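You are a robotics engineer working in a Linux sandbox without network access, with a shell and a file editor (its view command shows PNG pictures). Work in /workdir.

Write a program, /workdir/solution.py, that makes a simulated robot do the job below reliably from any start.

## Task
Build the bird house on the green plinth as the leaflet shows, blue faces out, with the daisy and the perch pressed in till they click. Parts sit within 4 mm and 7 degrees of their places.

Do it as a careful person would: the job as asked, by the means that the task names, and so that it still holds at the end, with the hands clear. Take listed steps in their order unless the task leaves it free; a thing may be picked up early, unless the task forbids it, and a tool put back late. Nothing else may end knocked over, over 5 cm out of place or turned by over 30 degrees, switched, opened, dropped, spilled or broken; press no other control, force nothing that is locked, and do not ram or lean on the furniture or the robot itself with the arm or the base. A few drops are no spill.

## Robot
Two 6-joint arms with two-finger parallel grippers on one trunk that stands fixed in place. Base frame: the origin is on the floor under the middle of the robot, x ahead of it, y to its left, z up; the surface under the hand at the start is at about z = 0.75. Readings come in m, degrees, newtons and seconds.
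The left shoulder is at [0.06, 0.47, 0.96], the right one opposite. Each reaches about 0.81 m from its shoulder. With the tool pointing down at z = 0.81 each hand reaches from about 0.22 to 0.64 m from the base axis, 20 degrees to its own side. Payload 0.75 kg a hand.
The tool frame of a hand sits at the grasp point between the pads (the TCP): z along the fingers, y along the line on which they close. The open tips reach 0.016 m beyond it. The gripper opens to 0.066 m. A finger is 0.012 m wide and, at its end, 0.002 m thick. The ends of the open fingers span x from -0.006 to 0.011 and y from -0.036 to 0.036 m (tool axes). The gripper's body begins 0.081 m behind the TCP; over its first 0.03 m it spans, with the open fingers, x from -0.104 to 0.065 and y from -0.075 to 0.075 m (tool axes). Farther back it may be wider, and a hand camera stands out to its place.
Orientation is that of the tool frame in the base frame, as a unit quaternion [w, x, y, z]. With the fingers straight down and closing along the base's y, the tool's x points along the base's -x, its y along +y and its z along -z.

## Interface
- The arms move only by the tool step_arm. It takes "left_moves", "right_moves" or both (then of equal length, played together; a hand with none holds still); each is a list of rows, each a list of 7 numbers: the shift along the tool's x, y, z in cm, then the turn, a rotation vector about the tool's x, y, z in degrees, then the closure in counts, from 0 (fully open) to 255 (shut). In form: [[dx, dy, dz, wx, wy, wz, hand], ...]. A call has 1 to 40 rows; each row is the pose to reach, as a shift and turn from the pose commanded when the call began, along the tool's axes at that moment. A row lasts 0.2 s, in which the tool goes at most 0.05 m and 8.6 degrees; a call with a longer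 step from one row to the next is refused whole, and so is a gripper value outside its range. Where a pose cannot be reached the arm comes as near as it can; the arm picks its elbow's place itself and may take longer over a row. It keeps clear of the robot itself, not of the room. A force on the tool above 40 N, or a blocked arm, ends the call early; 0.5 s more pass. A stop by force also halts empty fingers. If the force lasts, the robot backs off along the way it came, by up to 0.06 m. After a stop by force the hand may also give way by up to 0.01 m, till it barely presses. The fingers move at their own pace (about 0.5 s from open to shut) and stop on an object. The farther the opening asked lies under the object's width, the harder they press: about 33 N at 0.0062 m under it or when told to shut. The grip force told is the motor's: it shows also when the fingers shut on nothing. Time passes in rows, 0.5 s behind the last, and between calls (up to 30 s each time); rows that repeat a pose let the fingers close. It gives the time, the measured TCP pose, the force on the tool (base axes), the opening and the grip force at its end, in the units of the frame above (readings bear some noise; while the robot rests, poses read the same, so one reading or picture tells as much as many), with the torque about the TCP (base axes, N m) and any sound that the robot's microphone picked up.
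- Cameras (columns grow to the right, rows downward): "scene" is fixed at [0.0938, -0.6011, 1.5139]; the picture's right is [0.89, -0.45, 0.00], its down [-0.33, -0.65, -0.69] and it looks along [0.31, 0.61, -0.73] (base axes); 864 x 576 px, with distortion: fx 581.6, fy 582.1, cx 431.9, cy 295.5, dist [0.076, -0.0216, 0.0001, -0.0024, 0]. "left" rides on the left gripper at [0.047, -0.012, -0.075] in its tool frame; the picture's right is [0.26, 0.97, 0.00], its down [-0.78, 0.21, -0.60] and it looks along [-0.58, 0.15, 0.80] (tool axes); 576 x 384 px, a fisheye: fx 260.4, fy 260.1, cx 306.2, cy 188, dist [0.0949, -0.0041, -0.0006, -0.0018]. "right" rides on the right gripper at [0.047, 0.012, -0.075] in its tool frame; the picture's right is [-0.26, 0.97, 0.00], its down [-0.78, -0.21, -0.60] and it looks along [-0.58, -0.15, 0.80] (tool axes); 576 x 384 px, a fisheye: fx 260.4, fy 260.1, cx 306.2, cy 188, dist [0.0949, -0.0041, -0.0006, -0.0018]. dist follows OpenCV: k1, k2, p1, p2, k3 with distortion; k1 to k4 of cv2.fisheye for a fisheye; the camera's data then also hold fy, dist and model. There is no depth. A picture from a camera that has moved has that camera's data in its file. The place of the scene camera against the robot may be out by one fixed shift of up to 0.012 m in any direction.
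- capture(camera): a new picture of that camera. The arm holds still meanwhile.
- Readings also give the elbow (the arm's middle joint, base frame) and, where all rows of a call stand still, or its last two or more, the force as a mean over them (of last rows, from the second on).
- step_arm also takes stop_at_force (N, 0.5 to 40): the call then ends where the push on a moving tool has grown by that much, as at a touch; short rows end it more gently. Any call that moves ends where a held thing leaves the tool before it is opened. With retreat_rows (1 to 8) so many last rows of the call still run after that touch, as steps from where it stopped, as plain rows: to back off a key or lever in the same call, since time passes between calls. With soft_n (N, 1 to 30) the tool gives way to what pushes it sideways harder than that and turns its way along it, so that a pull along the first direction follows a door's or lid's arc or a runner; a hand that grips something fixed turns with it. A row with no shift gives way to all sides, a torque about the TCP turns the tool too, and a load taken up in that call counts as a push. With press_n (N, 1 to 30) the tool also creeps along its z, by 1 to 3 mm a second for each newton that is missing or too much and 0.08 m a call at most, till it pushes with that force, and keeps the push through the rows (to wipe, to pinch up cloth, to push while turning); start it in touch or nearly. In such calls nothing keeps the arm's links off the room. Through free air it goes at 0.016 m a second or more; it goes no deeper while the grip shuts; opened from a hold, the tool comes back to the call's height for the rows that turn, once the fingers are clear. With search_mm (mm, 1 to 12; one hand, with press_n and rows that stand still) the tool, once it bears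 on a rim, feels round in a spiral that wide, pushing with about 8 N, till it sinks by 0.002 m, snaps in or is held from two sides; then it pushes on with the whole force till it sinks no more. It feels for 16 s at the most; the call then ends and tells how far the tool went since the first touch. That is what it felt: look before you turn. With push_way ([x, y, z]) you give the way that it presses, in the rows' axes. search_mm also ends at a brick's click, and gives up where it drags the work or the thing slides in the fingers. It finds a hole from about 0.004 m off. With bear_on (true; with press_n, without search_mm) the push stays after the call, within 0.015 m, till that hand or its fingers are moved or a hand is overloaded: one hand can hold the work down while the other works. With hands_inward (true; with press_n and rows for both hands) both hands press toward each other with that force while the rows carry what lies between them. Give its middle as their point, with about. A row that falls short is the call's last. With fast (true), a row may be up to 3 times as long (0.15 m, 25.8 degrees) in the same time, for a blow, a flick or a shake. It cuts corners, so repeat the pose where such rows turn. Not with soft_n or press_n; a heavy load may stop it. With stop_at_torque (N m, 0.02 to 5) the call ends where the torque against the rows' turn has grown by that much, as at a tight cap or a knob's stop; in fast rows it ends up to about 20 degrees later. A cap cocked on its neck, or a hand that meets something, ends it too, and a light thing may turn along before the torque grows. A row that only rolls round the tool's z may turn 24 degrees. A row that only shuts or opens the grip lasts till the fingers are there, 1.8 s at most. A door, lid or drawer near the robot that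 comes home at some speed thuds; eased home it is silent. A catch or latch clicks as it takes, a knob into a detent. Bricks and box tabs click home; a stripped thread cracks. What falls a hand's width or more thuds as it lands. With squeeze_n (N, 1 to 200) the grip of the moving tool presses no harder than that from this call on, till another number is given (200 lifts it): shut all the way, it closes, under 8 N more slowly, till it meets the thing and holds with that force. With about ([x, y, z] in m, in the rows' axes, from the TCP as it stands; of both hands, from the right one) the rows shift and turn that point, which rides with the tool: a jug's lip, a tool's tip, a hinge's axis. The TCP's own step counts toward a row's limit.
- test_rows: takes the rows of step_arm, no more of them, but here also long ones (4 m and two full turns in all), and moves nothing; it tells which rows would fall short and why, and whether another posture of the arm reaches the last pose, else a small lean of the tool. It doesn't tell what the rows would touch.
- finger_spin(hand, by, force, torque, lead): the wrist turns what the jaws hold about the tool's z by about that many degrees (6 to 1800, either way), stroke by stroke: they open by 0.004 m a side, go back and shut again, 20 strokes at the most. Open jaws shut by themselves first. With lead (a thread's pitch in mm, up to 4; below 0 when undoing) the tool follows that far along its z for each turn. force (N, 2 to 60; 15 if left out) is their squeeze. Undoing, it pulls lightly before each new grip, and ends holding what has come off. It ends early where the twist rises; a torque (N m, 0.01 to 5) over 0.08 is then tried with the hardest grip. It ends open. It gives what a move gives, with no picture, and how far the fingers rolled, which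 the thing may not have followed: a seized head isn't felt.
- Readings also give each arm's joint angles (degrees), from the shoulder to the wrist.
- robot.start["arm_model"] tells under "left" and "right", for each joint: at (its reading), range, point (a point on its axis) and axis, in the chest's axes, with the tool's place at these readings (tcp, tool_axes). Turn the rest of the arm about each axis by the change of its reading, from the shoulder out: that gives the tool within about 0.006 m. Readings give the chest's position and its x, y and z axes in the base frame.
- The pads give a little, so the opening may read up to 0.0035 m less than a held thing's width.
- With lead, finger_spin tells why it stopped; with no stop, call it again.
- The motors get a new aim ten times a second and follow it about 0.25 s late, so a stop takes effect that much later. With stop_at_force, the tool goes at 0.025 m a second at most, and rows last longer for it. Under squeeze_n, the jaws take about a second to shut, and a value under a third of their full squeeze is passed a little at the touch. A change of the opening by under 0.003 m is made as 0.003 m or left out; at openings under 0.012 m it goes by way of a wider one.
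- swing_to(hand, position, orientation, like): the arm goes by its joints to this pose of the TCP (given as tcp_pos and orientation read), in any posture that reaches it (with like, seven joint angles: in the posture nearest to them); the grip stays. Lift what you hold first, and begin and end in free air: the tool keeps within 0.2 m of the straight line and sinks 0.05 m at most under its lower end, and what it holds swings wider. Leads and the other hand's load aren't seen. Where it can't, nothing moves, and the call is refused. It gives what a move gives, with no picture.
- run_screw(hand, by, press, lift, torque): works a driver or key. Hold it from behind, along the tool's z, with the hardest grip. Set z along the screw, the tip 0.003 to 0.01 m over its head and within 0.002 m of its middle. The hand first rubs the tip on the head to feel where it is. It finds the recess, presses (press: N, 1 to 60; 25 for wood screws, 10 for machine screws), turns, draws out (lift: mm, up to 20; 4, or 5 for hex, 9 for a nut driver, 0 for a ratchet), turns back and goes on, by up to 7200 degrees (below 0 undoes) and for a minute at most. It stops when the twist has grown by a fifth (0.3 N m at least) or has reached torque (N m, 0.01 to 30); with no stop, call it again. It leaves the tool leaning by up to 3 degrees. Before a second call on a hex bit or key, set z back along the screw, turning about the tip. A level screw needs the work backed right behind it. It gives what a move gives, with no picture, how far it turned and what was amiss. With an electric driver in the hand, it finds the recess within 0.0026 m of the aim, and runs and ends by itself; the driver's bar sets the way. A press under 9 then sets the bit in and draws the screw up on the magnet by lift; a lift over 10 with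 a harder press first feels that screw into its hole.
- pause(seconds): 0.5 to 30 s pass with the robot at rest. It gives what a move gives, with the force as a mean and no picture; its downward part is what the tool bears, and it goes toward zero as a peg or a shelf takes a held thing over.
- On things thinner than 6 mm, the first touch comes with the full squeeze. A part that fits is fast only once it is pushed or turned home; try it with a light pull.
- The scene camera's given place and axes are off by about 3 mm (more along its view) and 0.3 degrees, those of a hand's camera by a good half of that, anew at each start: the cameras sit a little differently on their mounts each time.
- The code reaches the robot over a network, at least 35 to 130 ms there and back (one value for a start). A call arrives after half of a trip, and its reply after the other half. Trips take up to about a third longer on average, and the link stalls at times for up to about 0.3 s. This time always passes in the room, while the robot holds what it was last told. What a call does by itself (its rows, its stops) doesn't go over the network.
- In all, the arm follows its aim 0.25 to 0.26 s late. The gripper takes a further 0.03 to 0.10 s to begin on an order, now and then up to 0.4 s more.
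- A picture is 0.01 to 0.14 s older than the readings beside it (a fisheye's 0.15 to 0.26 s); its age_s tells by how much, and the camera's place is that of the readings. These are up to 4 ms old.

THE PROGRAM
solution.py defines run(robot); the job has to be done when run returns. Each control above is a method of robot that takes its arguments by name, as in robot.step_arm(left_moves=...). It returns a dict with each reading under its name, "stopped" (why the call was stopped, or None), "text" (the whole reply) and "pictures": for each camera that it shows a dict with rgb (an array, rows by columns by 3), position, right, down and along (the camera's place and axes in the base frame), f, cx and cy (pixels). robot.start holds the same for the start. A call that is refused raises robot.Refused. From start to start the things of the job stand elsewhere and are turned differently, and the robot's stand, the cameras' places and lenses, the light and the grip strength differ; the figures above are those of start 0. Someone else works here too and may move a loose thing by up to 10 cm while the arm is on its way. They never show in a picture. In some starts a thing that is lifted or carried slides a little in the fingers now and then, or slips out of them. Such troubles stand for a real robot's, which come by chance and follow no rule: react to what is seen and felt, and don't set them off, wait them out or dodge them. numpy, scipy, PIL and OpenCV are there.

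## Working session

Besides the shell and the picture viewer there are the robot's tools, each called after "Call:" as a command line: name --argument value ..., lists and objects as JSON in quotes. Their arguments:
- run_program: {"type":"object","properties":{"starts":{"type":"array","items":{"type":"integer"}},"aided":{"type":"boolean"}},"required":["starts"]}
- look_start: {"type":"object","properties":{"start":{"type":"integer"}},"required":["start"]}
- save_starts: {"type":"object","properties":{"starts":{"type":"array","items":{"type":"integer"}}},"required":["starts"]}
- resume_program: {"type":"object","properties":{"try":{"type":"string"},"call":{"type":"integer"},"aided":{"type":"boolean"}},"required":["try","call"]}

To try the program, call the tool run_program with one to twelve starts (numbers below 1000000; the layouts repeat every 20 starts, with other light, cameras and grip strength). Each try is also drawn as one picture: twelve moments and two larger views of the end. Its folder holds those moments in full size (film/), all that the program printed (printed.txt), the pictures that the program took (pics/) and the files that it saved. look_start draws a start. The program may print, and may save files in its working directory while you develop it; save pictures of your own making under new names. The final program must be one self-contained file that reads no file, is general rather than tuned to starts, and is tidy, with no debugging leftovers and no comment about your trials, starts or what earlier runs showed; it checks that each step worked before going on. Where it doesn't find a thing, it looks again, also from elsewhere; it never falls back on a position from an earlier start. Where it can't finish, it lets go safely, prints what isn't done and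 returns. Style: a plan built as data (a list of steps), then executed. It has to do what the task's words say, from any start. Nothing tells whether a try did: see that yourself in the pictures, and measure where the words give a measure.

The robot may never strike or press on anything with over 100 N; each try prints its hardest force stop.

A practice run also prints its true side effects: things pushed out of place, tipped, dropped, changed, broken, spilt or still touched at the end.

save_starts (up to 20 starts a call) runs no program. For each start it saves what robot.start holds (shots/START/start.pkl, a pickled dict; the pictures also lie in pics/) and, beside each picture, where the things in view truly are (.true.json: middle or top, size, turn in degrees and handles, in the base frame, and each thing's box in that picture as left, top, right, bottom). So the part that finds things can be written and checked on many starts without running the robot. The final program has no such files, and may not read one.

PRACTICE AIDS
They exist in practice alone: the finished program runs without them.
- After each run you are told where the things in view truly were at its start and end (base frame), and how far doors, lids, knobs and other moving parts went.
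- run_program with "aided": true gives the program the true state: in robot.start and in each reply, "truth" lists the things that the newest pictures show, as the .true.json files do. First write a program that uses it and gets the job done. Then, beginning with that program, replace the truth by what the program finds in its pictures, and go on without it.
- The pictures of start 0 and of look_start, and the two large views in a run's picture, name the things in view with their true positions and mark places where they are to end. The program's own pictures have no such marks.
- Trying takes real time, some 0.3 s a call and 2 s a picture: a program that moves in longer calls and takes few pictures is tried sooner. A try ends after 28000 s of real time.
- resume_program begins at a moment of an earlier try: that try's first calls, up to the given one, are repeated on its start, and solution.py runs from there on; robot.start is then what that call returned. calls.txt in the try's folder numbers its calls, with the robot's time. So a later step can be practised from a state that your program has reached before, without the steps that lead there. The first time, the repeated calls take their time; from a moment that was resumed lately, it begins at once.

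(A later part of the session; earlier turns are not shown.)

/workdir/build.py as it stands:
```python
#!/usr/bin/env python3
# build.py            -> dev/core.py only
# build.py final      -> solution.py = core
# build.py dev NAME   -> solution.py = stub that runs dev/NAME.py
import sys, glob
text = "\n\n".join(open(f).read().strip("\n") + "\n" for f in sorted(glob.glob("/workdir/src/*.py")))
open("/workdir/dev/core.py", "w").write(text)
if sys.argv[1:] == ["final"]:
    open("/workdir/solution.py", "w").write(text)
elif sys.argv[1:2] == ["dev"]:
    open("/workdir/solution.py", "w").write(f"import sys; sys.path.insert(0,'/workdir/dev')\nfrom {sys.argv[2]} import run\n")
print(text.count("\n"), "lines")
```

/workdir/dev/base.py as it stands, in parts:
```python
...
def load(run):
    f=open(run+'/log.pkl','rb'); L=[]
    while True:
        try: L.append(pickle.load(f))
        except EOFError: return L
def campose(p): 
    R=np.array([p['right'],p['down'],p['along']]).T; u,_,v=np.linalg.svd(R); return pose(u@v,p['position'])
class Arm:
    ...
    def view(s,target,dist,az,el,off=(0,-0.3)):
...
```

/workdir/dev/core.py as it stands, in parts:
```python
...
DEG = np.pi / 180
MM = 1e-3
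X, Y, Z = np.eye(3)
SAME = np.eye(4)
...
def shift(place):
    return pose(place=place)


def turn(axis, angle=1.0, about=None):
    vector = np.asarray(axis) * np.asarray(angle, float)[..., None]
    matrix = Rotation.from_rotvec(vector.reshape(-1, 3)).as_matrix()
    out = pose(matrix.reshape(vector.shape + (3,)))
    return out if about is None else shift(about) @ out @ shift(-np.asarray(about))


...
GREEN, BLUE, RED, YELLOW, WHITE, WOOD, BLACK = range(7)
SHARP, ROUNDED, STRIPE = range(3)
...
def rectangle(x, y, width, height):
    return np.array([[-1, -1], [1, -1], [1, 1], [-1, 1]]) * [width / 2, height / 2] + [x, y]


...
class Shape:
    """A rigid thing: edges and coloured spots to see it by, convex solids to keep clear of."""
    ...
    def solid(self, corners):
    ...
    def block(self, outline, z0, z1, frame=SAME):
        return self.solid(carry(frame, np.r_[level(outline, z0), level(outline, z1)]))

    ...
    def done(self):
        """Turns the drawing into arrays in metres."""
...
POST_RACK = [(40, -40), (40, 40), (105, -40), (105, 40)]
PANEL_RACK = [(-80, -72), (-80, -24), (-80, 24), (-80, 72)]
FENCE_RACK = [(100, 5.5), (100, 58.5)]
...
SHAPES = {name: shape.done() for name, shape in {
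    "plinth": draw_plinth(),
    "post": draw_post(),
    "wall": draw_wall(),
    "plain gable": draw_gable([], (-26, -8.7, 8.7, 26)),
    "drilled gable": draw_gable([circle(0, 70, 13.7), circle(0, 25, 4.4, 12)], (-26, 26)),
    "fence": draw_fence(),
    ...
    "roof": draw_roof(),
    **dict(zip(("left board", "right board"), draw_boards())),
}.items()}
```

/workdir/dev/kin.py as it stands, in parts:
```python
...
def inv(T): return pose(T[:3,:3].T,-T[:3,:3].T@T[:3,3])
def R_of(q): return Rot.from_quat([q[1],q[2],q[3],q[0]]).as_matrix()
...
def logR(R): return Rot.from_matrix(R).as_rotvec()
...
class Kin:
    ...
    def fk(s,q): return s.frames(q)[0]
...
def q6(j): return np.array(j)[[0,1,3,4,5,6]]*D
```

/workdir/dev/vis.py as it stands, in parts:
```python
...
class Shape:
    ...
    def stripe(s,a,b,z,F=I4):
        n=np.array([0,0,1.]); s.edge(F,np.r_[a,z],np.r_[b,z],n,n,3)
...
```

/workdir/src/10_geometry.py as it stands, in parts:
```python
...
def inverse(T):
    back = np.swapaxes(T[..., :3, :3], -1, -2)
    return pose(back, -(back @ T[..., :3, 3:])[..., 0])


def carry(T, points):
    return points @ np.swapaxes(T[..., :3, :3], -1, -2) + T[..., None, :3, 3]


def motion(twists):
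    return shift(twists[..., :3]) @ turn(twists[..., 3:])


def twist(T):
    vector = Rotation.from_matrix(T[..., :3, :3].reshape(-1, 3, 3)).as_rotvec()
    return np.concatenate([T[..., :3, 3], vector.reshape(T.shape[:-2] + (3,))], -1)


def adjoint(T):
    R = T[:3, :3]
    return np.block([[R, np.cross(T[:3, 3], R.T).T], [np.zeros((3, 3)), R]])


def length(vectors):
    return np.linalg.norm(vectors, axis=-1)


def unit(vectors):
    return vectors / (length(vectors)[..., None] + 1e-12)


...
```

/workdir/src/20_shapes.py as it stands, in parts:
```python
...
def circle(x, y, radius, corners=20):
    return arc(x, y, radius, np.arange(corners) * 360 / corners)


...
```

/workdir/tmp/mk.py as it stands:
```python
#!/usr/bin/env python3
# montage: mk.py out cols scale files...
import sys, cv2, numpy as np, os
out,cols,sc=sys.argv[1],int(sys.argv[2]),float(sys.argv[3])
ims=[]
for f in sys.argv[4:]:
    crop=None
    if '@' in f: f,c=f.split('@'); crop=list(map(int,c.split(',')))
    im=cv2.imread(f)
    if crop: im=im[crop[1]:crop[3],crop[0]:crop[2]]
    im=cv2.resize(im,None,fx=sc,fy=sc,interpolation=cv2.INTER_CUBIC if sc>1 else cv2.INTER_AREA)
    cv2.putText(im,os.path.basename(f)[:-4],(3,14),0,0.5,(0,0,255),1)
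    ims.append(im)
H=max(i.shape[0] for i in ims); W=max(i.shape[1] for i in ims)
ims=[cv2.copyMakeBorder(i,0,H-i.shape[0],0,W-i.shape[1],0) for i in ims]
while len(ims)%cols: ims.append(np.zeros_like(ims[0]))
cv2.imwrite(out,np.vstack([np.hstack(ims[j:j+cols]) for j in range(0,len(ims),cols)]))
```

```bash
cd /workdir; cat > src/30_vision.py <<'E'
# ------------------------------------------------------------------------------------------ vision

# Each paint's mean and spread of (log red/green, log blue/green), under neutral light.
PAINTS = {GREEN: (-0.20, -0.45, 0.08, 0.16), BLUE: (-0.20, 0.13, 0.10, 0.12), RED: (0.55, -0.14, 0.13, 0.10),
          YELLOW: (0.16, -1.20, 0.10, 0.40), WHITE: (0.02, -0.04, 0.04, 0.07), WOOD: (0.19, -0.33, 0.08, 0.13)}
TONES = np.float32([[0.33, 0.33, 0.33], [0.9, -0.9, 0], [0.45, 0.45, -0.9]])
IMAGE_CIRCLE = 298


def camera_reading(picture):
    u, _, v = np.linalg.svd(np.c_[picture["right"], picture["down"], picture["along"]])
    return pose(u @ v, picture["position"])


@dataclass
class Match:
    """A shape fitted to a picture: its pose before the camera, and how well the picture bears it out."""
    pose: np.ndarray
    information: np.ndarray
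    gradient: np.ndarray
    edges: int
    edge_share: float
    colour_share: float
    score: float

    @property
    def good(self):
        return self.edges >= 15 and self.edge_share > 0.5 and self.colour_share > 0.4


class View:
    """One picture of a hand's fisheye camera. All poses here are in the camera's frame."""

    def __init__(self, picture, cast):
        self.rgb = picture["rgb"].astype(np.float32)
        self.size = np.array(self.rgb.shape[1::-1])
        self.focal = np.array([picture["f"], picture["fy"]])
        self.centre = np.array([picture["cx"], picture["cy"]])
        self.lens = np.array(picture["dist"], float)
        self.tones = self.rgb @ TONES.T
        logs = np.log(cv2.GaussianBlur(self.rgb, (0, 0), 1) + 4)
        self.hues = logs[..., [0, 2]] - logs[..., [1]]
        self.paints = np.array([np.exp(-0.5 * (((self.hues - cast - p[:2]) / p[2:]) ** 2).sum(-1) / 2.5)
                                for p in map(np.array, PAINTS.values())]) * (self.rgb.max(-1) > 55)
        self.slopes = None

    def project(self, points):
        radius = np.hypot(points[..., 0], points[..., 1]) + 1e-9
        angle = np.minimum(np.arctan2(radius, points[..., 2]), 1.5)
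        bent = angle * np.polyval([*self.lens[::-1], 1], angle * angle)
        return points[..., :2] * (bent / radius)[..., None] * self.focal + self.centre

    def rays(self, pixels):
        plane = (pixels - self.centre) / self.focal
        angles = np.linspace(0, 1.5, 300)
        angle = np.interp(length(plane), angles * np.polyval([*self.lens[::-1], 1], angles ** 2), angles)
        return np.concatenate([unit(plane) * np.sin(angle)[..., None], np.cos(angle)[..., None]], -1)

    def shows(self, pixels):
        framed = ((pixels > 3) & (pixels < self.size - 4)).all(-1)
        return framed & (length(pixels - self.centre) < IMAGE_CIRCLE)

    def cells(self, pixels):
        u, v = np.moveaxis(np.clip(np.rint(pixels).astype(int), 0, self.size - 1), -1, 0)
        return v, u

    def visible(self, points, screens):
        """Which points show in the picture. Screens are (shape, pose, growth) of what may hide them."""
        clear = self.shows(self.project(points))
        for shape, M, grown in screens:
            local = inverse(M)
            which = np.nonzero(clear)[0]
            rays, middle = points[which], carry(M, shape.middle[None])[0]
            nearest = rays * np.clip(rays @ middle / (rays * rays).sum(1), 0, 1)[:, None]
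            which = which[length(nearest - middle) < shape.radius + grown]
            if len(which):
                clear[which] = shape.depth(local[:3, 3], points[which] @ local[:3, :3].T, grown) > 1
        return clear

    def outline(self, shape, M, screens, gap=4):
        """Points on the visible edges, `gap` pixels apart, and the edges that they lie on."""
        toward = unit(inverse(M)[:3, 3] - (shape.start + shape.end) / 2)
        facing_1, facing_2 = (shape.normal_1 * toward).sum(1), (shape.normal_2 * toward).sum(1)
        rim = (facing_1 > 0) != (facing_2 > 0)
        crease = (np.minimum(facing_1, facing_2) > 0.12) & (shape.kind != ROUNDED)
        span = length(self.project(carry(M, shape.start)) - self.project(carry(M, shape.end))).clip(0, 600)
        counts = np.diff(np.floor(np.cumsum(span * (rim | crease)) / gap), prepend=0).astype(int)
        edges = np.repeat(np.arange(len(counts)), counts)
        part = (np.arange(len(edges)) - (np.cumsum(counts) - counts)[edges] + 0.5) / counts[edges]
        points = shape.start[edges] + (shape.end - shape.start)[edges] * part[:, None]
        seen = self.visible(carry(M, points), screens + [(shape, M, -0.3 * MM)])
        return points[seen], edges[seen]

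    def patches(self, shape, M, screens):
        """The visible spots' pixels and paints."""
        front = (unit(inverse(M)[:3, 3] - shape.spots) * shape.spot_normals).sum(1) > 0.2
        points = carry(M, shape.spots[front])
        seen = self.visible(points, screens + [(shape, M, -0.3 * MM)])
        return self.cells(self.project(points[seen])), shape.colours[front][seen]

    def offsets(self, pixels, normals, stripe, reach):
        """How far along its normal each point lies from the likeliest edge, and that edge's weight."""
        steps = np.arange(-np.ceil(reach) - 2, np.ceil(reach) + 2.1, 0.5)
        profile = 0
        for side in (-1.3, 0, 1.3):
            grid = (pixels + side * normals[:, ::-1] * [1, -1])[:, None] + steps[:, None] * normals[:, None]
            profile = profile + cv2.remap(self.tones, np.float32(grid), None, cv2.INTER_LINEAR,
                                          borderMode=cv2.BORDER_REPLICATE) / 3
        slope = length(profile[:, 5:-1] + profile[:, 4:-2] - profile[:, 2:-4] - profile[:, 1:-5]) / 2
        groove = profile[:, :-6, 0] + profile[:, 6:, 0] - 2 * profile[:, 3:-3, 0]
        strength = np.where(stripe[:, None], groove, slope)
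        before, here, after, steps = strength[:, :-2], strength[:, 1:-1], strength[:, 2:], steps[4:-4]
        peaks = (here > before) & (here >= after) & (here > 5)
        liking = peaks * np.minimum(here, 25) * np.exp(-(steps / reach) ** 2)
        best = np.arange(len(pixels)), liking.argmax(1)
        bend = np.minimum(before[best] - 2 * here[best] + after[best], -1e-6)
        offset = steps[best[1]] + 0.25 * (before[best] - after[best]) / bend
        return offset * peaks[best], np.minimum(here[best] / 20, 1) * peaks[best]

    def fit(self, shape, M, expected, covariance, screens, reaches):
        """Moves a shape from pose M onto the picture's edges, weighing what was expected of it."""
        prior = np.linalg.inv(covariance)
        for reach in reaches:
            points, edges = self.outline(shape, M, screens)
            if len(points) < 8:
                return Match(M, 0 * prior, np.zeros(6), len(points), 0, 0, 0)
            pixels = self.project(carry(M, points))
            moves = np.stack([self.project(carry(M, points + 1e-5 * e)) - pixels for e in (X, Y, Z)], -1) / 1e-5
            along = unit((moves @ (shape.end - shape.start)[edges, :, None])[..., 0])
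            normals = along[:, ::-1] * [1, -1]
            across = (normals[:, None] @ moves)[:, 0]
            rows = np.c_[across, np.cross(points, across)]
            offset, weight = self.offsets(pixels, normals, shape.kind[edges] == STRIPE, reach)
            shared = 0.15 ** 2 + (0.08 * MM * length(across)) ** 2
            weight = weight / (0.35 ** 2 + np.bincount(edges)[edges] * shared)
            astray, step = twist(inverse(expected) @ M), np.zeros(6)
            for tolerance in reach * np.array([0.8, 0.4, 0.25, 0.25]):
                trust = weight / (1 + ((offset - rows @ step) / tolerance) ** 2) ** 2
                information, gradient = rows.T @ (rows * trust[:, None]), rows.T @ (trust * offset)
                step = np.linalg.solve(information + prior, gradient - prior @ astray)
            M = M @ motion(step)
        hits = (weight > 0) * np.exp(-((offset - rows @ step) / 1.1) ** 4)
        cells, colours = self.patches(shape, M, screens)
        colour = self.paints[(colours, *cells)].mean() if len(colours) >= 3 else 0.5
        astray = twist(inverse(expected) @ M)
        score = (hits.mean() + 0.6 * colour - 0.75) * np.sqrt(len(hits)) - 0.03 * astray @ prior @ astray
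        return Match(M, information, gradient - information @ step, len(hits), hits.mean(), colour, score)

    def depth_map(self, screens):
        """The distance to the nearest screen, for every fourth pixel."""
        grid = np.stack(np.meshgrid(*(np.arange(2, n, 4.0) for n in self.size)), -1)
        rays = self.rays(grid).reshape(-1, 3)
        depth = np.where(self.shows(grid).ravel(), np.inf, 0)
        for shape, M, grown in screens:
            local, middle = inverse(M), carry(M, shape.middle[None])[0]
            near = length(rays * np.maximum(rays @ middle, 0)[:, None] - middle) < shape.radius + grown
            met = shape.depth(local[:3, 3], rays[near] @ local[:3, :3].T, grown)
            depth[near] = np.minimum(depth[near], met)
        return depth.reshape(grid.shape[:2])

    def edge_maps(self):
        """For eight directions, how plainly an edge runs across that direction near each pixel."""
        if self.slopes is None:
            smooth = cv2.GaussianBlur(self.tones, (0, 0), 1)
            dx, dy = cv2.Sobel(smooth, -1, 1, 0) / 4, cv2.Sobel(smooth, -1, 0, 1) / 4
            slopes = np.array([length(dx * c + dy * s) for c, s in np.float32(circle(0, 0, 1, 16)[:8])])
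            top = slopes.max(0) + 1e-3
            self.slopes = np.array([cv2.GaussianBlur((s / top) ** 6 * np.minimum(top / 15, 1), (0, 0), 1.5)
                                    for s in slopes])
            self.slopes -= 0.5 * self.slopes.mean(0)
        return self.slopes

    def rate(self, shape, poses, depth, with_edges):
        """A quick score for each of many poses, from a few spots and, if asked, edge points."""
        dice = np.random.default_rng(0)
        eyes = inverse(poses)[:, None, :3, 3]

        def look_up(points):
            pixels = self.project(points)
            v, u = self.cells(pixels)
            return pixels, (v, u), self.shows(pixels) & (length(points) < depth[v // 4, u // 4] + 4 * MM)

        pick = dice.permutation(len(shape.spots))[:100 if with_edges else 30]
        front = (unit(eyes - shape.spots[pick]) * shape.spot_normals[pick]).sum(-1) > 0.2
        _, cells, seen = look_up(carry(poses, shape.spots[pick]))
        likeness = np.where(seen, self.paints[(shape.colours[pick], *cells)], 0.3)
        score = (likeness * front).sum(1) / (front.sum(1) + 1)
        if not with_edges:
            return score
        spans = shape.end - shape.start
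        share = np.cumsum(length(spans) * (shape.kind != STRIPE))
        pick = np.searchsorted(share, (np.arange(200) + 0.5) / 200 * share[-1])
        points = shape.start[pick] + spans[pick] * dice.random((200, 1))
        facing_1, facing_2 = (((eyes - points) * n[pick]).sum(-1) > 0 for n in (shape.normal_1, shape.normal_2))
        weight = (facing_1 != facing_2) + 0.5 * (facing_1 & facing_2 & (shape.kind[pick] != ROUNDED))
        pixels, cells, seen = look_up(carry(poses, points))
        along = self.project(carry(poses, points + 1e-4 * unit(spans[pick]))) - pixels
        direction = np.rint(np.arctan2(along[..., 0], -along[..., 1]) * 8 / np.pi).astype(int) % 8
        plain = np.where(seen, self.edge_maps()[(direction, *cells)], 0.1)
        return 0.6 * score + 1.5 * (plain * weight).sum(1) / (weight.sum(1) + 1)

    def shortlist(self, shape, poses, screens, count):
        """The best few of many poses that differ from one another."""
        depth = self.depth_map(screens)
        if len(poses) > 3000:
            scores = [self.rate(shape, chunk, depth, False) for chunk in np.array_split(poses, len(poses) // 3000)]
            poses = poses[np.argsort(-np.concatenate(scores))[:3000]]
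        poses = poses[np.argsort(-self.rate(shape, poses, depth, True))]
        marks = self.project(carry(poses, shape.middle + 0.6 * shape.radius * np.r_[np.eye(3), -np.eye(3)]))
        chosen = []
        while len(poses) and len(chosen) < count:
            chosen.append(poses[0])
            other = length(marks - marks[0]).max(1) > 6
            poses, marks = poses[other], marks[other]
        return chosen
E
cat > src/40_belief.py <<'E'
# -------------------------------------------------------------------------------------- estimation

def spread(shifts, turns):
    """Six standard deviations, from millimetres and degrees."""
    return np.r_[np.broadcast_to(shifts, 3) * MM, np.broadcast_to(turns, 3) * DEG]


class Belief:
    """A Kalman filter over the errors of all members. Each member keeps its own mean."""

    def __init__(self):
        self.covariance = np.zeros((0, 0))
        self.members = []

    def enlist(self, member, deviations):
        start = len(self.covariance)
        self.covariance = np.pad(self.covariance, (0, len(deviations)))
        self.covariance[start:, start:] = np.diag(np.square(deviations))
        self.members.append(member)
        return slice(start, len(self.covariance))

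    def relation(self, eye, thing):
        """A thing's pose as seen from another, that pose's Jacobian and its covariance."""
        T = thing.pose()
        rows = adjoint(inverse(T)) @ (thing.jacobian() - eye.jacobian())
        return inverse(eye.pose()) @ T, rows, rows @ self.covariance @ rows.T

    def update(self, eye, thing, measured, information, gradient=np.zeros(6)):
        total = np.zeros(len(self.covariance))
        for _ in range(5):
            expected, rows, covariance = self.relation(eye, thing)
            gain = self.covariance @ rows.T @ np.linalg.inv(np.eye(6) + information @ covariance)
            error = twist(inverse(measured) @ expected) - rows @ total
            step = gain @ (gradient - information @ error) - total
            total += step
            for member in self.members:
                member.correct(step[member.index])
            if np.abs(step).max() < 2e-3:
                break
        self.covariance -= gain @ information @ rows @ self.covariance
        self.covariance = (self.covariance + self.covariance.T) / 2


class Frame:
    """A pose that is estimated against its parent, or against the robot's base if it has none."""

    def __init__(self, belief, parent=None, local=SAME, deviations=np.zeros(6)):
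        self.belief, self.parent, self.local = belief, parent, local
        self.index = belief.enlist(self, deviations)

    def pose(self):
        return self.parent.pose() @ self.local if self.parent else self.local

    def jacobian(self):
        rows = self.parent.jacobian() if self.parent else np.zeros((6, len(self.belief.covariance)))
        rows[:, self.index] += adjoint(self.pose())
        return rows

    def correct(self, step):
        self.local = self.local @ motion(step)

    def fade(self, kept):
        self.belief.covariance[self.index] *= kept
        self.belief.covariance[:, self.index] *= kept

    def loosen(self, deviations, axes=None):
        """Allows for an unseen move, along and about the given axes or else its own."""
        into = np.eye(6) if axes is None else adjoint(inverse(self.pose()) @ axes)
        self.belief.covariance[self.index, self.index] += into * np.square(deviations) @ into.T

    def put(self, parent, T, deviations, axes=None):
        """Starts afresh at pose T in the base frame."""
        self.parent, self.local = parent, inverse(parent.pose()) @ T if parent else T
        self.fade(0)
        self.loosen(deviations, axes)
E
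./build.py; cd dev; python - <<'E'
from base import *
L=load('../runs/009_start0')
for a in ('left','right'):
    Xs=[]
    for r in [L[0][2]]+[pickle.load(open(f'../shots/{i}/start.pkl','rb')) for i in range(20)]:
        T=pose(R_of(r[a+'_orientation']),r[a+'_tcp_pos']); X=inv(T)@campose(r['pictures'][a]); Xs.append(np.r_[X[:3,3]*1e3,logR(X[:3,:3])/D,r['pictures'][a]['f'],r['pictures'][a]['cx'],r['pictures'][a]['cy'],*r['pictures'][a]['dist']])
    print(np.mean(Xs,0),np.std(Xs,0))
for n,kw,r in load('../runs/006_start0'):
    if n=='step_arm' and ('short' in r['text'] or 'clear' in r['text'] or 'reach' in r['text']): print({k:v for k,v in r.items() if not k.startswith(('left_','right_','truth','text','chest'))}); print([l for l in r['text'].split('\n') if not l.startswith(('left_','right_'))])
E
```

```text
612 lines
[ 47.1989 -12.4878 -74.7388 -31.1728 -23.9615  72.4191 260.4    306.2    188.       0.0949  -0.0041  -0.0006  -0.0018] [0.3107 0.2219 0.2155 0.0444 0.0585 0.072  0.     0.     0.     0.     0.     0.     0.    ]
[ 47.1428  12.5821 -74.4482 -25.6618 -33.3774 100.8137 260.4    306.2    188.       0.0949  -0.0041  -0.0006  -0.0018] [0.4635 0.4409 0.2097 0.0733 0.0528 0.0585 0.     0.     0.     0.     0.     0.     0.    ]
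{'stopped': None, 'clock': 177.6, 'left hand out of reach, approached as far as the arm can': 'row 6 (row 6: the arm would meet the other arm; short by 0.005 m and 9.0 degrees)', "left joints allow a turn about the tool's z of": [180.0, 0.0], 'pictures': {}}
['clock: 177.6', 'left hand out of reach, approached as far as the arm can: row 6 (row 6: the arm would meet the other arm; short by 0.005 m and 9.0 degrees)', "left joints allow a turn about the tool's z of: [180.0, 0.0]", 'chest position: [-0.0, -0.0, 0.9599]', 'chest axes: [[1.0, 0.0, 0.0], [0.0, 1.0, 0.0], [0.0, 0.0, 1.0]]']
{'stopped': None, 'clock': 178.7, 'left hand out of reach, approached as far as the arm can': 'row 1 (row 1: the arm would meet the other arm; short by 0.041 m and 5.0 degrees)', "left joints allow a turn about the tool's z of": [180.0, 0.0], 'pictures': {}}
['clock: 178.7', 'left hand out of reach, approached as far as the arm can: row 1 (row 1: the arm would meet the other arm; short by 0.041 m and 5.0 degrees)', "left joints allow a turn about the tool's z of: [180.0, 0.0]", 'chest position: [-0.0, -0.0, 0.9599]', 'chest axes: [[1.0, 0.0, 0.0], [0.0, 1.0, 0.0], [0.0, 0.0, 1.0]]']
{'stopped': None, 'clock': 216.3, 'left hand out of reach, approached as far as the arm can': "row 7 (row 7: the arm can't take that pose from this posture; short by 0.008 m and 6.0 degrees)", "left joints allow a turn about the tool's z of": [160.0, -220.0], 'pictures': {}}
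['clock: 216.3', "left hand out of reach, approached as far as the arm can: row 7 (row 7: the arm can't take that pose from this posture; short by 0.008 m and 6.0 degrees)", "left joints allow a turn about the tool's z of: [160.0, -220.0]", 'chest position: [-0.0, -0.0, 0.9599]', 'chest axes: [[1.0, 0.0, 0.0], [0.0, 1.0, 0.0], [0.0, 0.0, 1.0]]']
{'stopped': None, 'clock': 218.6, 'left hand out of reach, approached as far as the arm can': 'row 7 (row 7: the arm is stretched; short by 0.03 m and 5.0 degrees)', "left joints allow a turn about the tool's z of": [160.0, -190.0], 'pictures': {}}
['clock: 218.6', 'left hand out of reach, approached as far as the arm can: row 7 (row 7: the arm is stretched; short by 0.03 m and 5.0 degrees)', "left joints allow a turn about the tool's z of: [160.0, -190.0]", 'chest position: [-0.0, -0.0, 0.9599]', 'chest axes: [[1.0, 0.0, 0.0], [0.0, 1.0, 0.0], [0.0, 0.0, 1.0]]']
```

```bash
cd /workdir/dev; python - <<'E'
from base import *
for run in ('003','009'):
  L=load(f'../runs/{run}_start0'); Xs={'left':[],'right':[]}
  for n,kw,r in L:
    if n in('step_arm','start'): last=r
    for a in Xs:
        if a in r['pictures']:
            T=pose(R_of(last[a+'_orientation']),last[a+'_tcp_pos']); X=inv(T)@campose(r['pictures'][a]); T2=Kin(a).fk(q6(last[a+'_joint angles'])); X2=inv(T2)@campose(r['pictures'][a]);Xs[a].append(np.r_[X[:3,3]*1e3,logR(X[:3,:3])/D,X2[:3,3]*1e3])
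  for a in Xs: print(a,Xs[a][0].round(2),np.mean(Xs[a],0).round(2),np.std(Xs[a],0).round(2))
for i in range(8):
    r=pickle.load(open(f'../shots/{i}/start.pkl','rb')); a='left'; m=r['arm_model'][a]
    T=pose(np.array(m['tool_axes']).T,np.array(m['tcp'])+r['chest position']); X=inv(T)@campose(r['pictures'][a]); print((X[:3,3]*1e3).round(2),(logR(X[:3,:3])/D).round(2),r['chest position'],r['chest axes'],(np.array(r['left_tcp_pos'])-T[:3,3])*1e3)
E
```

```text
left [ 47.1  -12.44 -74.91 -31.2  -24.02  72.39  47.21 -12.61 -74.59] [ 47.15 -12.5  -74.87 -31.2  -23.98  72.42  47.09 -12.5  -74.87] [0.17 0.26 0.13 0.1  0.05 0.07 0.22 0.3  0.32]
right [ 47.2   12.34 -74.86 -25.73 -33.38 100.82  47.41  11.89 -74.81] [ 47.5   12.54 -74.7  -25.73 -33.41 100.77  47.43  12.59 -74.67] [0.3  0.28 0.19 0.07 0.05 0.05 0.31 0.33 0.26]
left [ 47.1  -12.44 -74.91 -31.2  -24.02  72.39  47.21 -12.61 -74.59] [ 47.13 -12.41 -74.91 -31.16 -24.02  72.41  47.17 -12.54 -74.9 ] [0.25 0.17 0.09 0.08 0.08 0.03 0.31 0.27 0.32]
right [ 47.2   12.34 -74.86 -25.73 -33.38 100.82  47.41  11.89 -74.81] [ 47.86  12.8  -75.13 -25.73 -33.44 100.71  47.73  12.84 -75.12] [0.25 0.25 0.19 0.06 0.06 0.05 0.27 0.42 0.18]
[ 47.03 -12.57 -74.99] [-31.24 -24.02  72.43] [-0.0, -0.0, 0.9599] [[1.0, -0.0002, 0.0], [0.0002, 1.0, 0.0], [0.0, 0.0, 1.0]] [ 0.1 -0.1  0.1]
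[ 47.51 -12.54 -74.77] [-31.19 -24.02  72.44] [-0.0001, 0.0, 0.96] [[1.0, -0.0002, 0.0], [0.0002, 1.0, 0.0], [0.0, 0.0, 1.0]] [ 0.  -0.1 -0.2]
[ 47.79 -12.25 -74.69] [-31.19 -23.98  72.52] [0.0001, -0.0002, 0.96] [[1.0, -0.0002, 0.0], [0.0002, 1.0, 0.0], [0.0, 0.0, 1.0]] [-0.2 -0.1  0.1]
[ 47.23 -12.75 -74.58] [-31.03 -23.94  72.44] [0.0001, 0.0001, 0.96] [[1.0, 0.0, 0.0], [0.0, 1.0, 0.0], [0.0, 0.0, 1.0]] [-0.2 -0.2  0. ]
[ 47.12 -12.61 -74.95] [-31.15 -23.93  72.54] [-0.0, 0.0, 0.96] [[1.0, -0.0002, 0.0], [0.0002, 1.0, 0.0], [0.0, 0.0, 1.0]] [-0.1  0.2  0. ]
[ 46.91 -12.27 -74.76] [-31.1  -24.01  72.49] [-0.0001, 0.0, 0.96] [[1.0, -0.0002, 0.0], [0.0002, 1.0, 0.0], [0.0, 0.0, 1.0]] [ 0.1  0.  -0.1]
[ 47.11 -12.27 -74.73] [-31.08 -24.02  72.41] [-0.0001, 0.0, 0.9601] [[1.0, 0.0, 0.0], [0.0, 1.0, 0.0], [0.0, 0.0, 1.0]] [ 0.2 -0.1 -0.2]
[ 47.1  -12.49 -74.5 ] [-31.2  -24.01  72.54] [0.0001, -0.0002, 0.9602] [[1.0, -0.0002, 0.0], [0.0002, 1.0, 0.0], [0.0, 0.0, 1.0]] [ 0.   0.  -0.2]
```

```bash
cd /workdir; cat > src/50_linkage.py <<'E'
# ------------------------------------------------------------------------------ the arms' geometry

UPPER_ARM, FOREARM, HAND = np.array([0.05955, 0, 0.3]), 0.3, 0.1997
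JOINT_AXES = np.array([Z, Y, Y, Z, Y, Z])
JOINT_PLACES = np.array([0 * Z, 0 * Z, UPPER_ARM, FOREARM * Z, 0 * Z, HAND * Z])
# The working range keeps off the joints' stops, the stretched elbow and the straight wrist.
LOWEST = np.array([-150, -80, 32, -150, 14, -166]) * DEG
HIGHEST = np.array([150, 62, 165, 150, 119, 166]) * DEG
WIDEST = 0.066


def draw_finger(side):
    sections = [(16, -6, 6, 2), (-45, -17, 24, 19), (-81, -17, 17, 24)]
    corners = [(x, side * y, z) for z, x0, x1, thick in sections for x in (x0, x1) for y in (0, thick)]
    return Shape(5).solid(np.array(corners, float)).done()


def draw_palm(side):
    palm = Shape(14).block(rectangle(0, 0, 44, 150), -102, -81).block(rectangle(0, 0, 56, 56), -150, -102)
    palm.block(rectangle(-66, 0, 76, 46), -150, -105)
    return palm.block(rectangle(50, 12 * side, 26, 22), -96, -77).done()


FINGERS = draw_finger(1), draw_finger(-1)
WRIST = Shape(20).block(rectangle(0, 0, 66, 66), -30, 60).done()
LOWER_LINK = Shape(25).block(rectangle(0, 0, 60, 66), -30, 300).done()
UPPER_LINK = Shape(30).block(rectangle(15, 0, 100, 80), -100, 330).done()


class Linkage:
    """An arm's kinematics, and how its joints truly stand for what they read."""

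    def __init__(self, belief, shoulder):
        self.belief, self.shoulder = belief, np.array(shoulder)
        self.palm = draw_palm(-np.sign(shoulder[1]))
        self.read = np.zeros(6)
        self.errors = np.zeros(12)
        self.index = belief.enlist(self, np.r_[np.full(6, 2.0), 0, 0.1, 0.1, 0.3, 0.3, 0] * DEG)

    def links(self, joints):
        """The frame after each joint; the last is the tool's."""
        T, frames = shift(self.shoulder), []
        for i, (axis, place) in enumerate(zip(JOINT_AXES, JOINT_PLACES)):
            T = T @ shift(place) @ turn(axis, joints[..., i])
            frames.append(T)
        return frames

    def tool(self, joints):
        return self.links(joints)[-1]

    def solve(self, T):
        """The joint angles for tool poses, NaN where the wrist is out of reach."""
        x, y, z = np.moveaxis(T[..., :3, 3] - HAND * T[..., :3, 2] - self.shoulder, -1, 0)
        upper, kink = length(UPPER_ARM), np.arctan2(UPPER_ARM[0], UPPER_ARM[2])
        cosine = (x * x + y * y + z * z - upper ** 2 - FOREARM ** 2) / (2 * upper * FOREARM)
        bend = np.arccos(np.clip(cosine, -1, 1))
        waist = np.arctan2(y, x)
        lift = np.arctan2(np.hypot(x, y), z) - np.arctan2(FOREARM * np.sin(bend), upper + FOREARM * np.cos(bend))
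        W = turn(Y, -lift - bend) @ turn(Z, -waist) @ T
        joints = np.stack([waist, lift - kink, bend + kink, np.arctan2(W[..., 1, 2], W[..., 0, 2]),
                           np.arccos(W[..., 2, 2].clip(-1, 1)), np.arctan2(W[..., 2, 1], -W[..., 2, 0])], -1)
        return np.where((np.abs(cosine) < 1)[..., None], joints, np.nan)

    def screws(self, joints):
        """The twist about the base frame's origin that each joint gives, in columns."""
        return np.array([adjoint(T)[:, 3:] @ axis for T, axis in zip(self.links(joints), JOINT_AXES)]).T

    def causes(self, joints):
        """How the errors act on the joints: each has an offset, and bends under the arm's weight."""
        frames, load = self.links(joints), np.zeros(6)
        for link, place, newtons in ((1, UPPER_ARM / 2, 8), (2, FOREARM * Z / 2, 8), (5, -0.11 * Z, 9)):
            force = -newtons * Z
            wrench = np.r_[force, np.cross(carry(frames[link], place[None])[0], force)]
            load += (self.screws(joints).T @ wrench) * (np.arange(6) <= link)
        return np.c_[np.eye(6), np.diag(load)]

    def note(self, T):
        self.read = self.solve(T)
        self.effects = self.causes(self.read)

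    def joints(self):
        return self.read + self.effects @ self.errors

    def pose(self):
        return self.tool(self.joints())

    def jacobian(self):
        rows = np.zeros((6, len(self.belief.covariance)))
        rows[:, self.index] = self.screws(self.joints()) @ self.effects
        return rows

    def correct(self, step):
        self.errors = self.errors + step

    def hand_pieces(self, T, opening):
        return [(self.palm, T)] + [(finger, T @ shift(side * opening / 2 * Y))
                                   for finger, side in zip(FINGERS, (1, -1))]

    def pieces(self, joints, opening):
        """The arm's shapes with their poses."""
        frames = self.links(joints)
        return self.hand_pieces(frames[5], opening) + [
            (WRIST, frames[4]), (LOWER_LINK, frames[2]), (UPPER_LINK, frames[1])]
E
cat > src/60_arm.py <<'E'
# ------------------------------------------------------------------------------------ moving an arm

STIFFNESS = np.array([43, 265, 227, 10.4, 37.1, 10.4])
FRICTION_LAG = np.array([0.15, 0.7, 0.4, 0.15, 0.2, 0.15]) * DEG
MODEL_ERROR = spread(0.7, 0.15)


class Arm:
    """One arm: its readings, its command, and the estimated frames of its hand and camera."""

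    def __init__(self, robot, belief, name):
        self.robot, self.name = robot, name
        start = robot.start
        self.linkage = Linkage(belief, np.add(start["arm_model"][name]["point"][1], start["chest position"]))
        self.hand = Frame(belief, self.linkage, SAME, MODEL_ERROR)
        self.cast = np.zeros(2)
        self.grip = 0
        self.load = None
        self.reading = None
        self.note(start)
        self.command = self.reading
        mount = inverse(self.reading) @ camera_reading(start["pictures"][name])
        self.camera = Frame(belief, self.hand, mount, spread([1.2, 1.2, 2.2], 0.2))

    def note(self, reply):
        """Takes in a reply's readings. What was learnt of the hand's local error fades as it travels."""
        before, self.reply = self.linkage.read, reply
        self.reading = pose(Rotation.from_quat(np.roll(reply[f"{self.name}_orientation"], -1)).as_matrix(),
                            reply[f"{self.name}_tcp_pos"])
        self.opening = reply[f"{self.name}_width"]
        self.linkage.note(self.reading)
        travel = length(self.linkage.read - before)
        kept = np.exp(-travel / (40 * DEG)) * (0.97 if travel > 0.2 * DEG else 0.995)
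        self.hand.local = motion(kept * twist(self.hand.local))
        self.hand.fade(kept)
        self.hand.loosen(MODEL_ERROR * np.sqrt(1 - kept ** 2))

    def pieces(self):
        return self.linkage.pieces(self.linkage.solve(self.hand.pose()), self.opening)
E
cat > src/70_scene.py <<'E'
# --------------------------------------------------------------------------------------- the scene

class Thing(Frame):
    def __init__(self, belief, kind):
        super().__init__(belief)
        self.kind, self.shape = kind, SHAPES[kind]
        self.known = False

    def put(self, parent, T, deviations, axes=None):
        super().put(parent, T, deviations, axes)
        self.known = True

    def middle(self):
        return carry(self.pose(), self.shape.middle[None])[0]


class Scene:
    """The arms and the things on the table, as far as the pictures have shown them."""

    def __init__(self, robot):
        self.robot, self.belief = robot, Belief()
        self.arms = [Arm(robot, self.belief, name) for name in ("left", "right")]
        self.things = []
        self.dice = np.random.default_rng(0)

    def add(self, kind):
        self.things.append(Thing(self.belief, kind))
        return self.things[-1]

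    def snap(self, arm):
        return View(self.robot.capture(camera=arm.name)["pictures"][arm.name], arm.cast)

    def screens(self, arm, thing):
        """Everything that may hide a thing from an arm's camera."""
        eye = inverse(arm.camera.pose())
        screens = [(other.shape, eye @ other.pose(), -0.3 * MM) for other in self.things
                   if other.known and other is not thing]
        for owner in self.arms:
            pieces = owner.pieces()
            screens += [(shape, eye @ T, 1.5 * MM) for shape, T in (pieces[1:3] if owner is arm else pieces)]
        return screens

    def track(self, view, arm, thing):
        """Fits a thing near where it is expected; the filter learns from a good fit."""
        expected, _, covariance = self.belief.relation(arm.camera, thing)
        screens = self.screens(arm, thing)
        points = view.outline(thing.shape, expected, screens, gap=8)[0]
        if len(points) < 8:
            return None
        covariance = covariance + np.diag(spread(0.02, 0.01) ** 2)
        guesses = expected @ motion(self.dice.multivariate_normal(np.zeros(6), covariance, 1500))
        pixels = view.project(carry(guesses[:40], points))
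        blur = np.percentile(length(pixels.std(0)), 80)
        starts = [expected] + (view.shortlist(thing.shape, guesses, screens, 4) if blur > 2.5 else [])
        reaches = (5, 3.5, 2.5, 2) if blur > 1.2 else (3, 2)
        match = max((view.fit(thing.shape, M, expected, covariance, screens, reaches) for M in starts),
                    key=lambda m: m.score)
        if match.good:
            self.belief.update(arm.camera, thing, match.pose, match.information, match.gradient)
        return match
E
./build.py; cat > dev/dbg.py <<'E'
import pickle, numpy as np, cv2
from core import *
np.set_printoptions(precision=2,suppress=True,linewidth=200)
def load(run):
    f=open(run+'/log.pkl','rb'); L=[]
    while True:
        try: L.append(pickle.load(f))
        except (EOFError,pickle.UnpicklingError): return L
class Fake:
    def __init__(s,start): s.start=start
def wire(im,view,shape,M,col,sc):
    for pl in shape.solids:
        V=[]
        from itertools import combinations
        n=len(pl)
        if n>16: continue
        for c in combinations(range(n),3):
            A=pl[list(c),:3]
            if abs(np.linalg.det(A))>1e-4:
                p=np.linalg.solve(A,-pl[list(c),3])
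                if (pl[:,:3]@p+pl[:,3]).max()<1e-6: V.append((p,set(np.nonzero(abs(pl[:,:3]@p+pl[:,3])<1e-6)[0])))
        for (p,a),(q,b) in combinations(V,2):
            if len(a&b)>=2:
                P=carry(M,np.linspace(p,q,30))
                if P[:,2].min()>-0.02: cv2.polylines(im,[np.int32(((view.project(P)+.5)*sc-.5)*8)],False,col,1,cv2.LINE_AA,3)
def overlay(scene,view,arm,sc=2,things=None,hands=False):
    im=cv2.resize(np.uint8(view.rgb[...,::-1]),None,fx=sc,fy=sc,interpolation=cv2.INTER_CUBIC)
    eye=inverse(arm.camera.pose())
    for t in things or scene.things:
        if not t.known: continue
        M=eye@t.pose(); P,_=view.outline(t.shape,M,scene.screens(arm,t),gap=3)
        for u in view.project(carry(M,P)): cv2.circle(im,tuple(np.int32(((u+.5)*sc-.5)*8).tolist()),5,(0,0,255),-1,cv2.LINE_AA,3)
    if hands:
        for a in scene.arms:
            for sh,T in (a.pieces()[1:3] if a is arm else a.pieces()): wire(im,view,sh,eye@T,(0,255,0),sc)
    return im
def P(x,y,z,yaw): return shift([x,y,z])@turn(Z,yaw*DEG)
def setup0(scene):
    flat=spread([1,1,.05],[.02,.02,.5])
    def add(k,par,T,s): t=scene.add(k); t.put(par,T,s); return t
    pl=add('plinth',None,P(.429,.044,.75,-77),flat); bl=add('left board',None,P(.423,.336,.75,-84),flat); br=add('right board',None,P(.432,-.233,.75,-90),flat)
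    for (x,y),yaw in zip(POST_RACK,(0,90,0,-90)): add('post',bl,bl.pose()@P(x*MM,y*MM,.013,yaw),spread(.3,.7))
    for (x,y),k in zip(PANEL_RACK,('wall','wall','drilled gable','plain gable')): add(k,bl,bl.pose()@P(x*MM,y*MM,.013,0),spread(.5,[2.5,.2,.5]))
    for x,y in FENCE_RACK: add('fence',br,br.pose()@P(x*MM,y*MM,.013,0),spread(.5,[2.5,.2,.5]))
    add('roof',br,P(.452,-.173,.759,-90),flat); add('daisy',br,P(.364,-.285,.759,-90),flat*[1,1,1,1,1,20])
    add('perch',br,P(.351,-.373,.767,79)@turn(X,90*DEG)@shift([0,0,-.0245]),spread(1,[1,1,0.1]))
def replay(L,scene,cb):
    for i,(n,kw,r) in enumerate(L):
        if 'left_tcp_pos' in r and i:
            for a in scene.arms: a.note(r)
        for a in scene.arms:
            if a.name in r['pictures']: cb(i,a,View(r['pictures'][a.name],a.cast),r['pictures'][a.name])
E
cat > tmp/t2.py <<'E'
import sys,time; sys.path.insert(0,'dev')
from dbg import *
run=sys.argv[1]; L=load(run); sc=Scene(Fake(L[0][2])); setup0(sc)
def cb(i,a,v,p):
    t0=time.time(); s=''
    for t in sc.things:
        if length(t.middle()-a.camera.pose()[:3,3])>0.5: continue
        m=sc.track(v,a,t)
        if m: s+=f' {t.kind[:3]}{"" if m.good else "!"}{m.edges}/{m.edge_share*100:.0f}/{m.colour_share*100:.0f}'
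    print(i,a.name[0],f'{time.time()-t0:.1f}',s)
    cv2.imwrite(f'tmp/o{i:03d}{a.name[0]}.jpg',overlay(sc,v,a,hands=len(sys.argv)>2))
replay(L,sc,cb)
for a in sc.arms: print(a.linkage.errors/DEG)
E
rm tmp/o*.jpg; python tmp/t2.py runs/003_start0
```

```text
820 lines
0 l 0.8  pli209/98/66 lef286/79/93 pos!66/86/36 pos!36/94/27 pos60/84/62 pos85/87/50 wal79/89/58 wal78/80/48 dri!38/39/32 roo119/89/59
0 r 0.6  pli188/100/79 rig202/91/91 fen62/64/88 fen23/85/77 roo209/92/74 dai64/83/79 per20/63/78
4 l 0.5  pli289/99/73 lef208/89/90 rig51/87/97 pos!18/99/16 pos!68/95/8 pos!171/85/25 roo40/89/66
7 l 0.4  pli318/98/73 lef181/84/88 rig53/88/88 pos!50/72/30 pos!101/95/17 pos!69/89/20 roo94/62/72
11 l 0.1  pli260/97/74 lef103/96/91 rig59/90/94 roo99/93/69
15 l 0.1  pli298/99/75 rig102/92/92 fen15/78/97 fen!20/47/98 roo174/94/61
19 l 0.1  pli275/92/74 lef121/86/92 rig71/94/96 roo48/100/85
23 l 0.8  pli135/98/73 lef276/90/90 pos65/91/54 pos59/92/60 pos40/94/86 pos53/91/78 wal83/71/95 wal47/76/90 dri34/78/50
27 l 0.4  pli122/97/73 lef182/86/88 pos73/85/58 pos61/96/49 pos79/95/76 pos96/96/64 wal144/92/48 dri190/97/64 pla71/94/49 roo22/90/62
31 l 0.1  pli23/97/50 lef238/78/92 pos!124/97/17 pos!82/92/32 pos92/98/52 pos155/82/55 wal45/96/91 wal77/80/49 dri25/91/44 pla125/84/47
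35 l 0.1  lef235/96/94 pos!91/91/16 pos!81/90/31 pos!96/90/20 pos!132/95/32 wal38/89/91 dri141/81/89 pla160/77/46
39 l 0.1  pli187/100/73 lef260/82/91 pos!137/82/18 pos!71/96/34 pos!65/90/22 pos61/91/85 wal62/89/93 wal32/86/95 pla29/93/89
43 l 0.1  pli91/100/74 lef244/83/93 pos!150/90/24 pos!62/89/31 pos!146/91/18 pos!73/98/25 wal57/98/94 wal62/89/94
47 l 0.1  pli38/89/56 lef236/89/89 pos!24/97/33 wal67/85/99 wal46/90/98 dri164/87/69 pla121/95/64
51 l 0.1  pli61/98/71 lef173/88/88 pos88/95/51 pos!30/90/24 pos90/96/52 wal128/79/80 wal137/94/58 dri178/83/63 pla97/73/50
55 l 0.1  lef230/72/94 pos111/97/40 pos!22/99/35 wal127/79/79 wal143/93/64 dri189/91/67 pla76/97/68
59 l 0.1  lef355/86/91 pos104/83/41 pos51/95/51 pos47/82/53 pos49/82/61 wal63/79/91 wal81/86/97 dri114/66/95 pla138/79/49
63 l 0.1  pli73/90/70 lef259/82/91 pos!25/81/9 pos!134/94/27 pos!50/91/12 pos!61/92/40 wal71/87/93 wal77/86/95 dri144/86/98 pla73/87/99
67 l 0.1  lef248/89/92 pos!105/89/26 pos!35/79/7 pos!19/91/27 wal58/83/90 wal75/78/96 dri136/89/99 pla62/88/98
72 l 0.1  lef170/75/96 pos67/96/57 pos!74/64/29 pos19/100/56 pos123/97/48 wal125/75/75 wal135/88/57 dri167/96/63 pla94/93/56
77 r 0.1  pli183/100/77 rig218/90/89 fen43/86/81 fen80/71/87 roo241/97/77 dai76/86/80 per23/59/72
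81 r 0.4  pli146/99/78 rig207/91/91 fen94/86/87 fen85/87/68 roo275/95/75 dai64/92/76 per30/63/79
85 r 0.1  pli29/96/85 rig182/86/90 fen70/65/68 roo247/96/74 dai71/95/76 per20/65/76
89 r 0.1  pli134/99/64 rig129/78/92 fen90/81/95 fen116/82/73 roo261/83/78
93 r 0.1  pli203/97/78 rig83/95/91 roo214/98/79
97 r 0.1  rig251/87/94 fen64/83/96 fen110/81/91 roo150/96/81 dai67/89/72
101 r 0.4  rig165/74/91 fen173/90/92 fen143/76/77 roo36/100/83
105 r 0.1  rig243/77/91 fen160/90/87 fen148/82/75 roo114/88/81 dai82/90/68
109 r 0.1  rig326/81/92 fen141/77/66 fen138/77/70 roo171/89/77 dai45/94/67 per28/50/83
113 r 0.1  pli23/99/57 rig274/74/92 fen195/85/88 fen167/85/68 roo165/77/81 dai116/74/84
117 r 0.1  rig418/81/94 fen45/86/91 fen36/74/76 roo148/87/78 dai151/74/77 per59/51/80
121 r 0.1  pli78/94/75 rig191/84/93 fen213/88/85 fen121/76/69 roo165/92/71 dai147/70/71
125 r 0.1  rig274/75/91 roo69/74/85 dai128/85/71 per67/50/77
129 r 0.1  rig286/82/93 fen106/81/94 fen85/63/82 roo20/91/56 dai88/87/72 per61/65/88
133 r 0.1  rig365/83/92 fen24/80/54 roo161/75/69 dai101/89/72 per62/56/81
[-1.65  0.08 -0.33  3.19 -1.04 -2.05  0.    0.03 -0.05  0.42 -0.11  0.  ]
[-0.2   0.34 -0.03 -0.39  1.02  3.48  0.   -0.02 -0.03 -0.16 -0.1   0.  ]
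```

```bash
cd /workdir; rm tmp/o*.jpg; python tmp/t2.py runs/009_start0 1 | cut -c1-150 | tail -32 | head -12; python tmp/mk.py tmp/a.jpg 3 1.2 tmp/o006r.jpg@380,80,880,730 tmp/o013r.jpg@380,80,880,730 tmp/o021r.jpg@380,80,880,730 tmp/o028r.jpg@380,80,880,730 tmp/o038r.jpg@420,80,920,730 tmp/o053r.jpg@380,80,880,730
```

```text
0 l 0.6  pli209/98/66 lef286/79/93 pos!66/86/36 pos!36/94/27 pos60/84/62 pos85/87/50 wal79/89/58 wal78/80/48 dri!38/39/32 roo119/89/59
0 r 0.7  pli188/100/79 rig202/91/91 fen62/64/88 fen23/85/77 roo209/92/74 dai64/83/79 per20/63/78
3 l 0.5  pli275/88/69 lef281/81/93 rig50/90/91 pos!111/97/26 pos!66/79/35 wal56/75/91 wal88/89/54 dri!27/44/32 roo57/80/65
5 r 0.4  pli53/100/87 pos34/70/42 pos53/89/63 pos55/97/51 pos127/83/58
7 r 0.1  pli166/100/86 rig20/57/89 pos73/90/55 pos62/89/62 pos65/85/66 roo30/97/75
9 l 0.7  pli249/77/59 lef227/73/85 rig93/95/93 pos!125/98/27 pos!24/0/88 pos!121/80/34 wal54/71/89 wal86/84/55 dri134/89/66 pla!132/47/41 roo141/93/78
11 r 0.1  pli56/100/87 pos34/82/51 pos53/91/62 pos82/98/55 pos126/84/57
15 l 0.6  pli185/100/73 lef181/91/91 pos!66/99/32 pos!122/97/23 wal32/81/87 wal50/76/69 dri128/82/61 pla57/78/48
17 r 0.1  pli22/100/89 pos59/90/66 pos!22/81/40 pos97/96/60 pos120/85/57
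19 r 0.1  pli153/100/86 rig18/70/87 pos!33/48/29 pos94/75/60 roo28/100/74
21 l 0.1  pli187/100/73 lef129/66/72 pos!160/7/6
23 r 0.1  pli28/100/89 pos33/88/58 pos55/90/64 pos79/97/52 pos125/87/57[ WARN:0@0.009] global loadsave.cpp:275 findDecoder imread_('tmp/o006r.jpg'): can't open/read file: check file path/integrity
Traceback (most recent call last):
  File "/workdir/tmp/mk.py", line 10, in <module>
    if crop: im=im[crop[1]:crop[3],crop[0]:crop[2]]
                ~~^^^^^^^^^^^^^^^^^^^^^^^^^^^^^^^^^
TypeError: 'NoneType' object is not subscriptable
```

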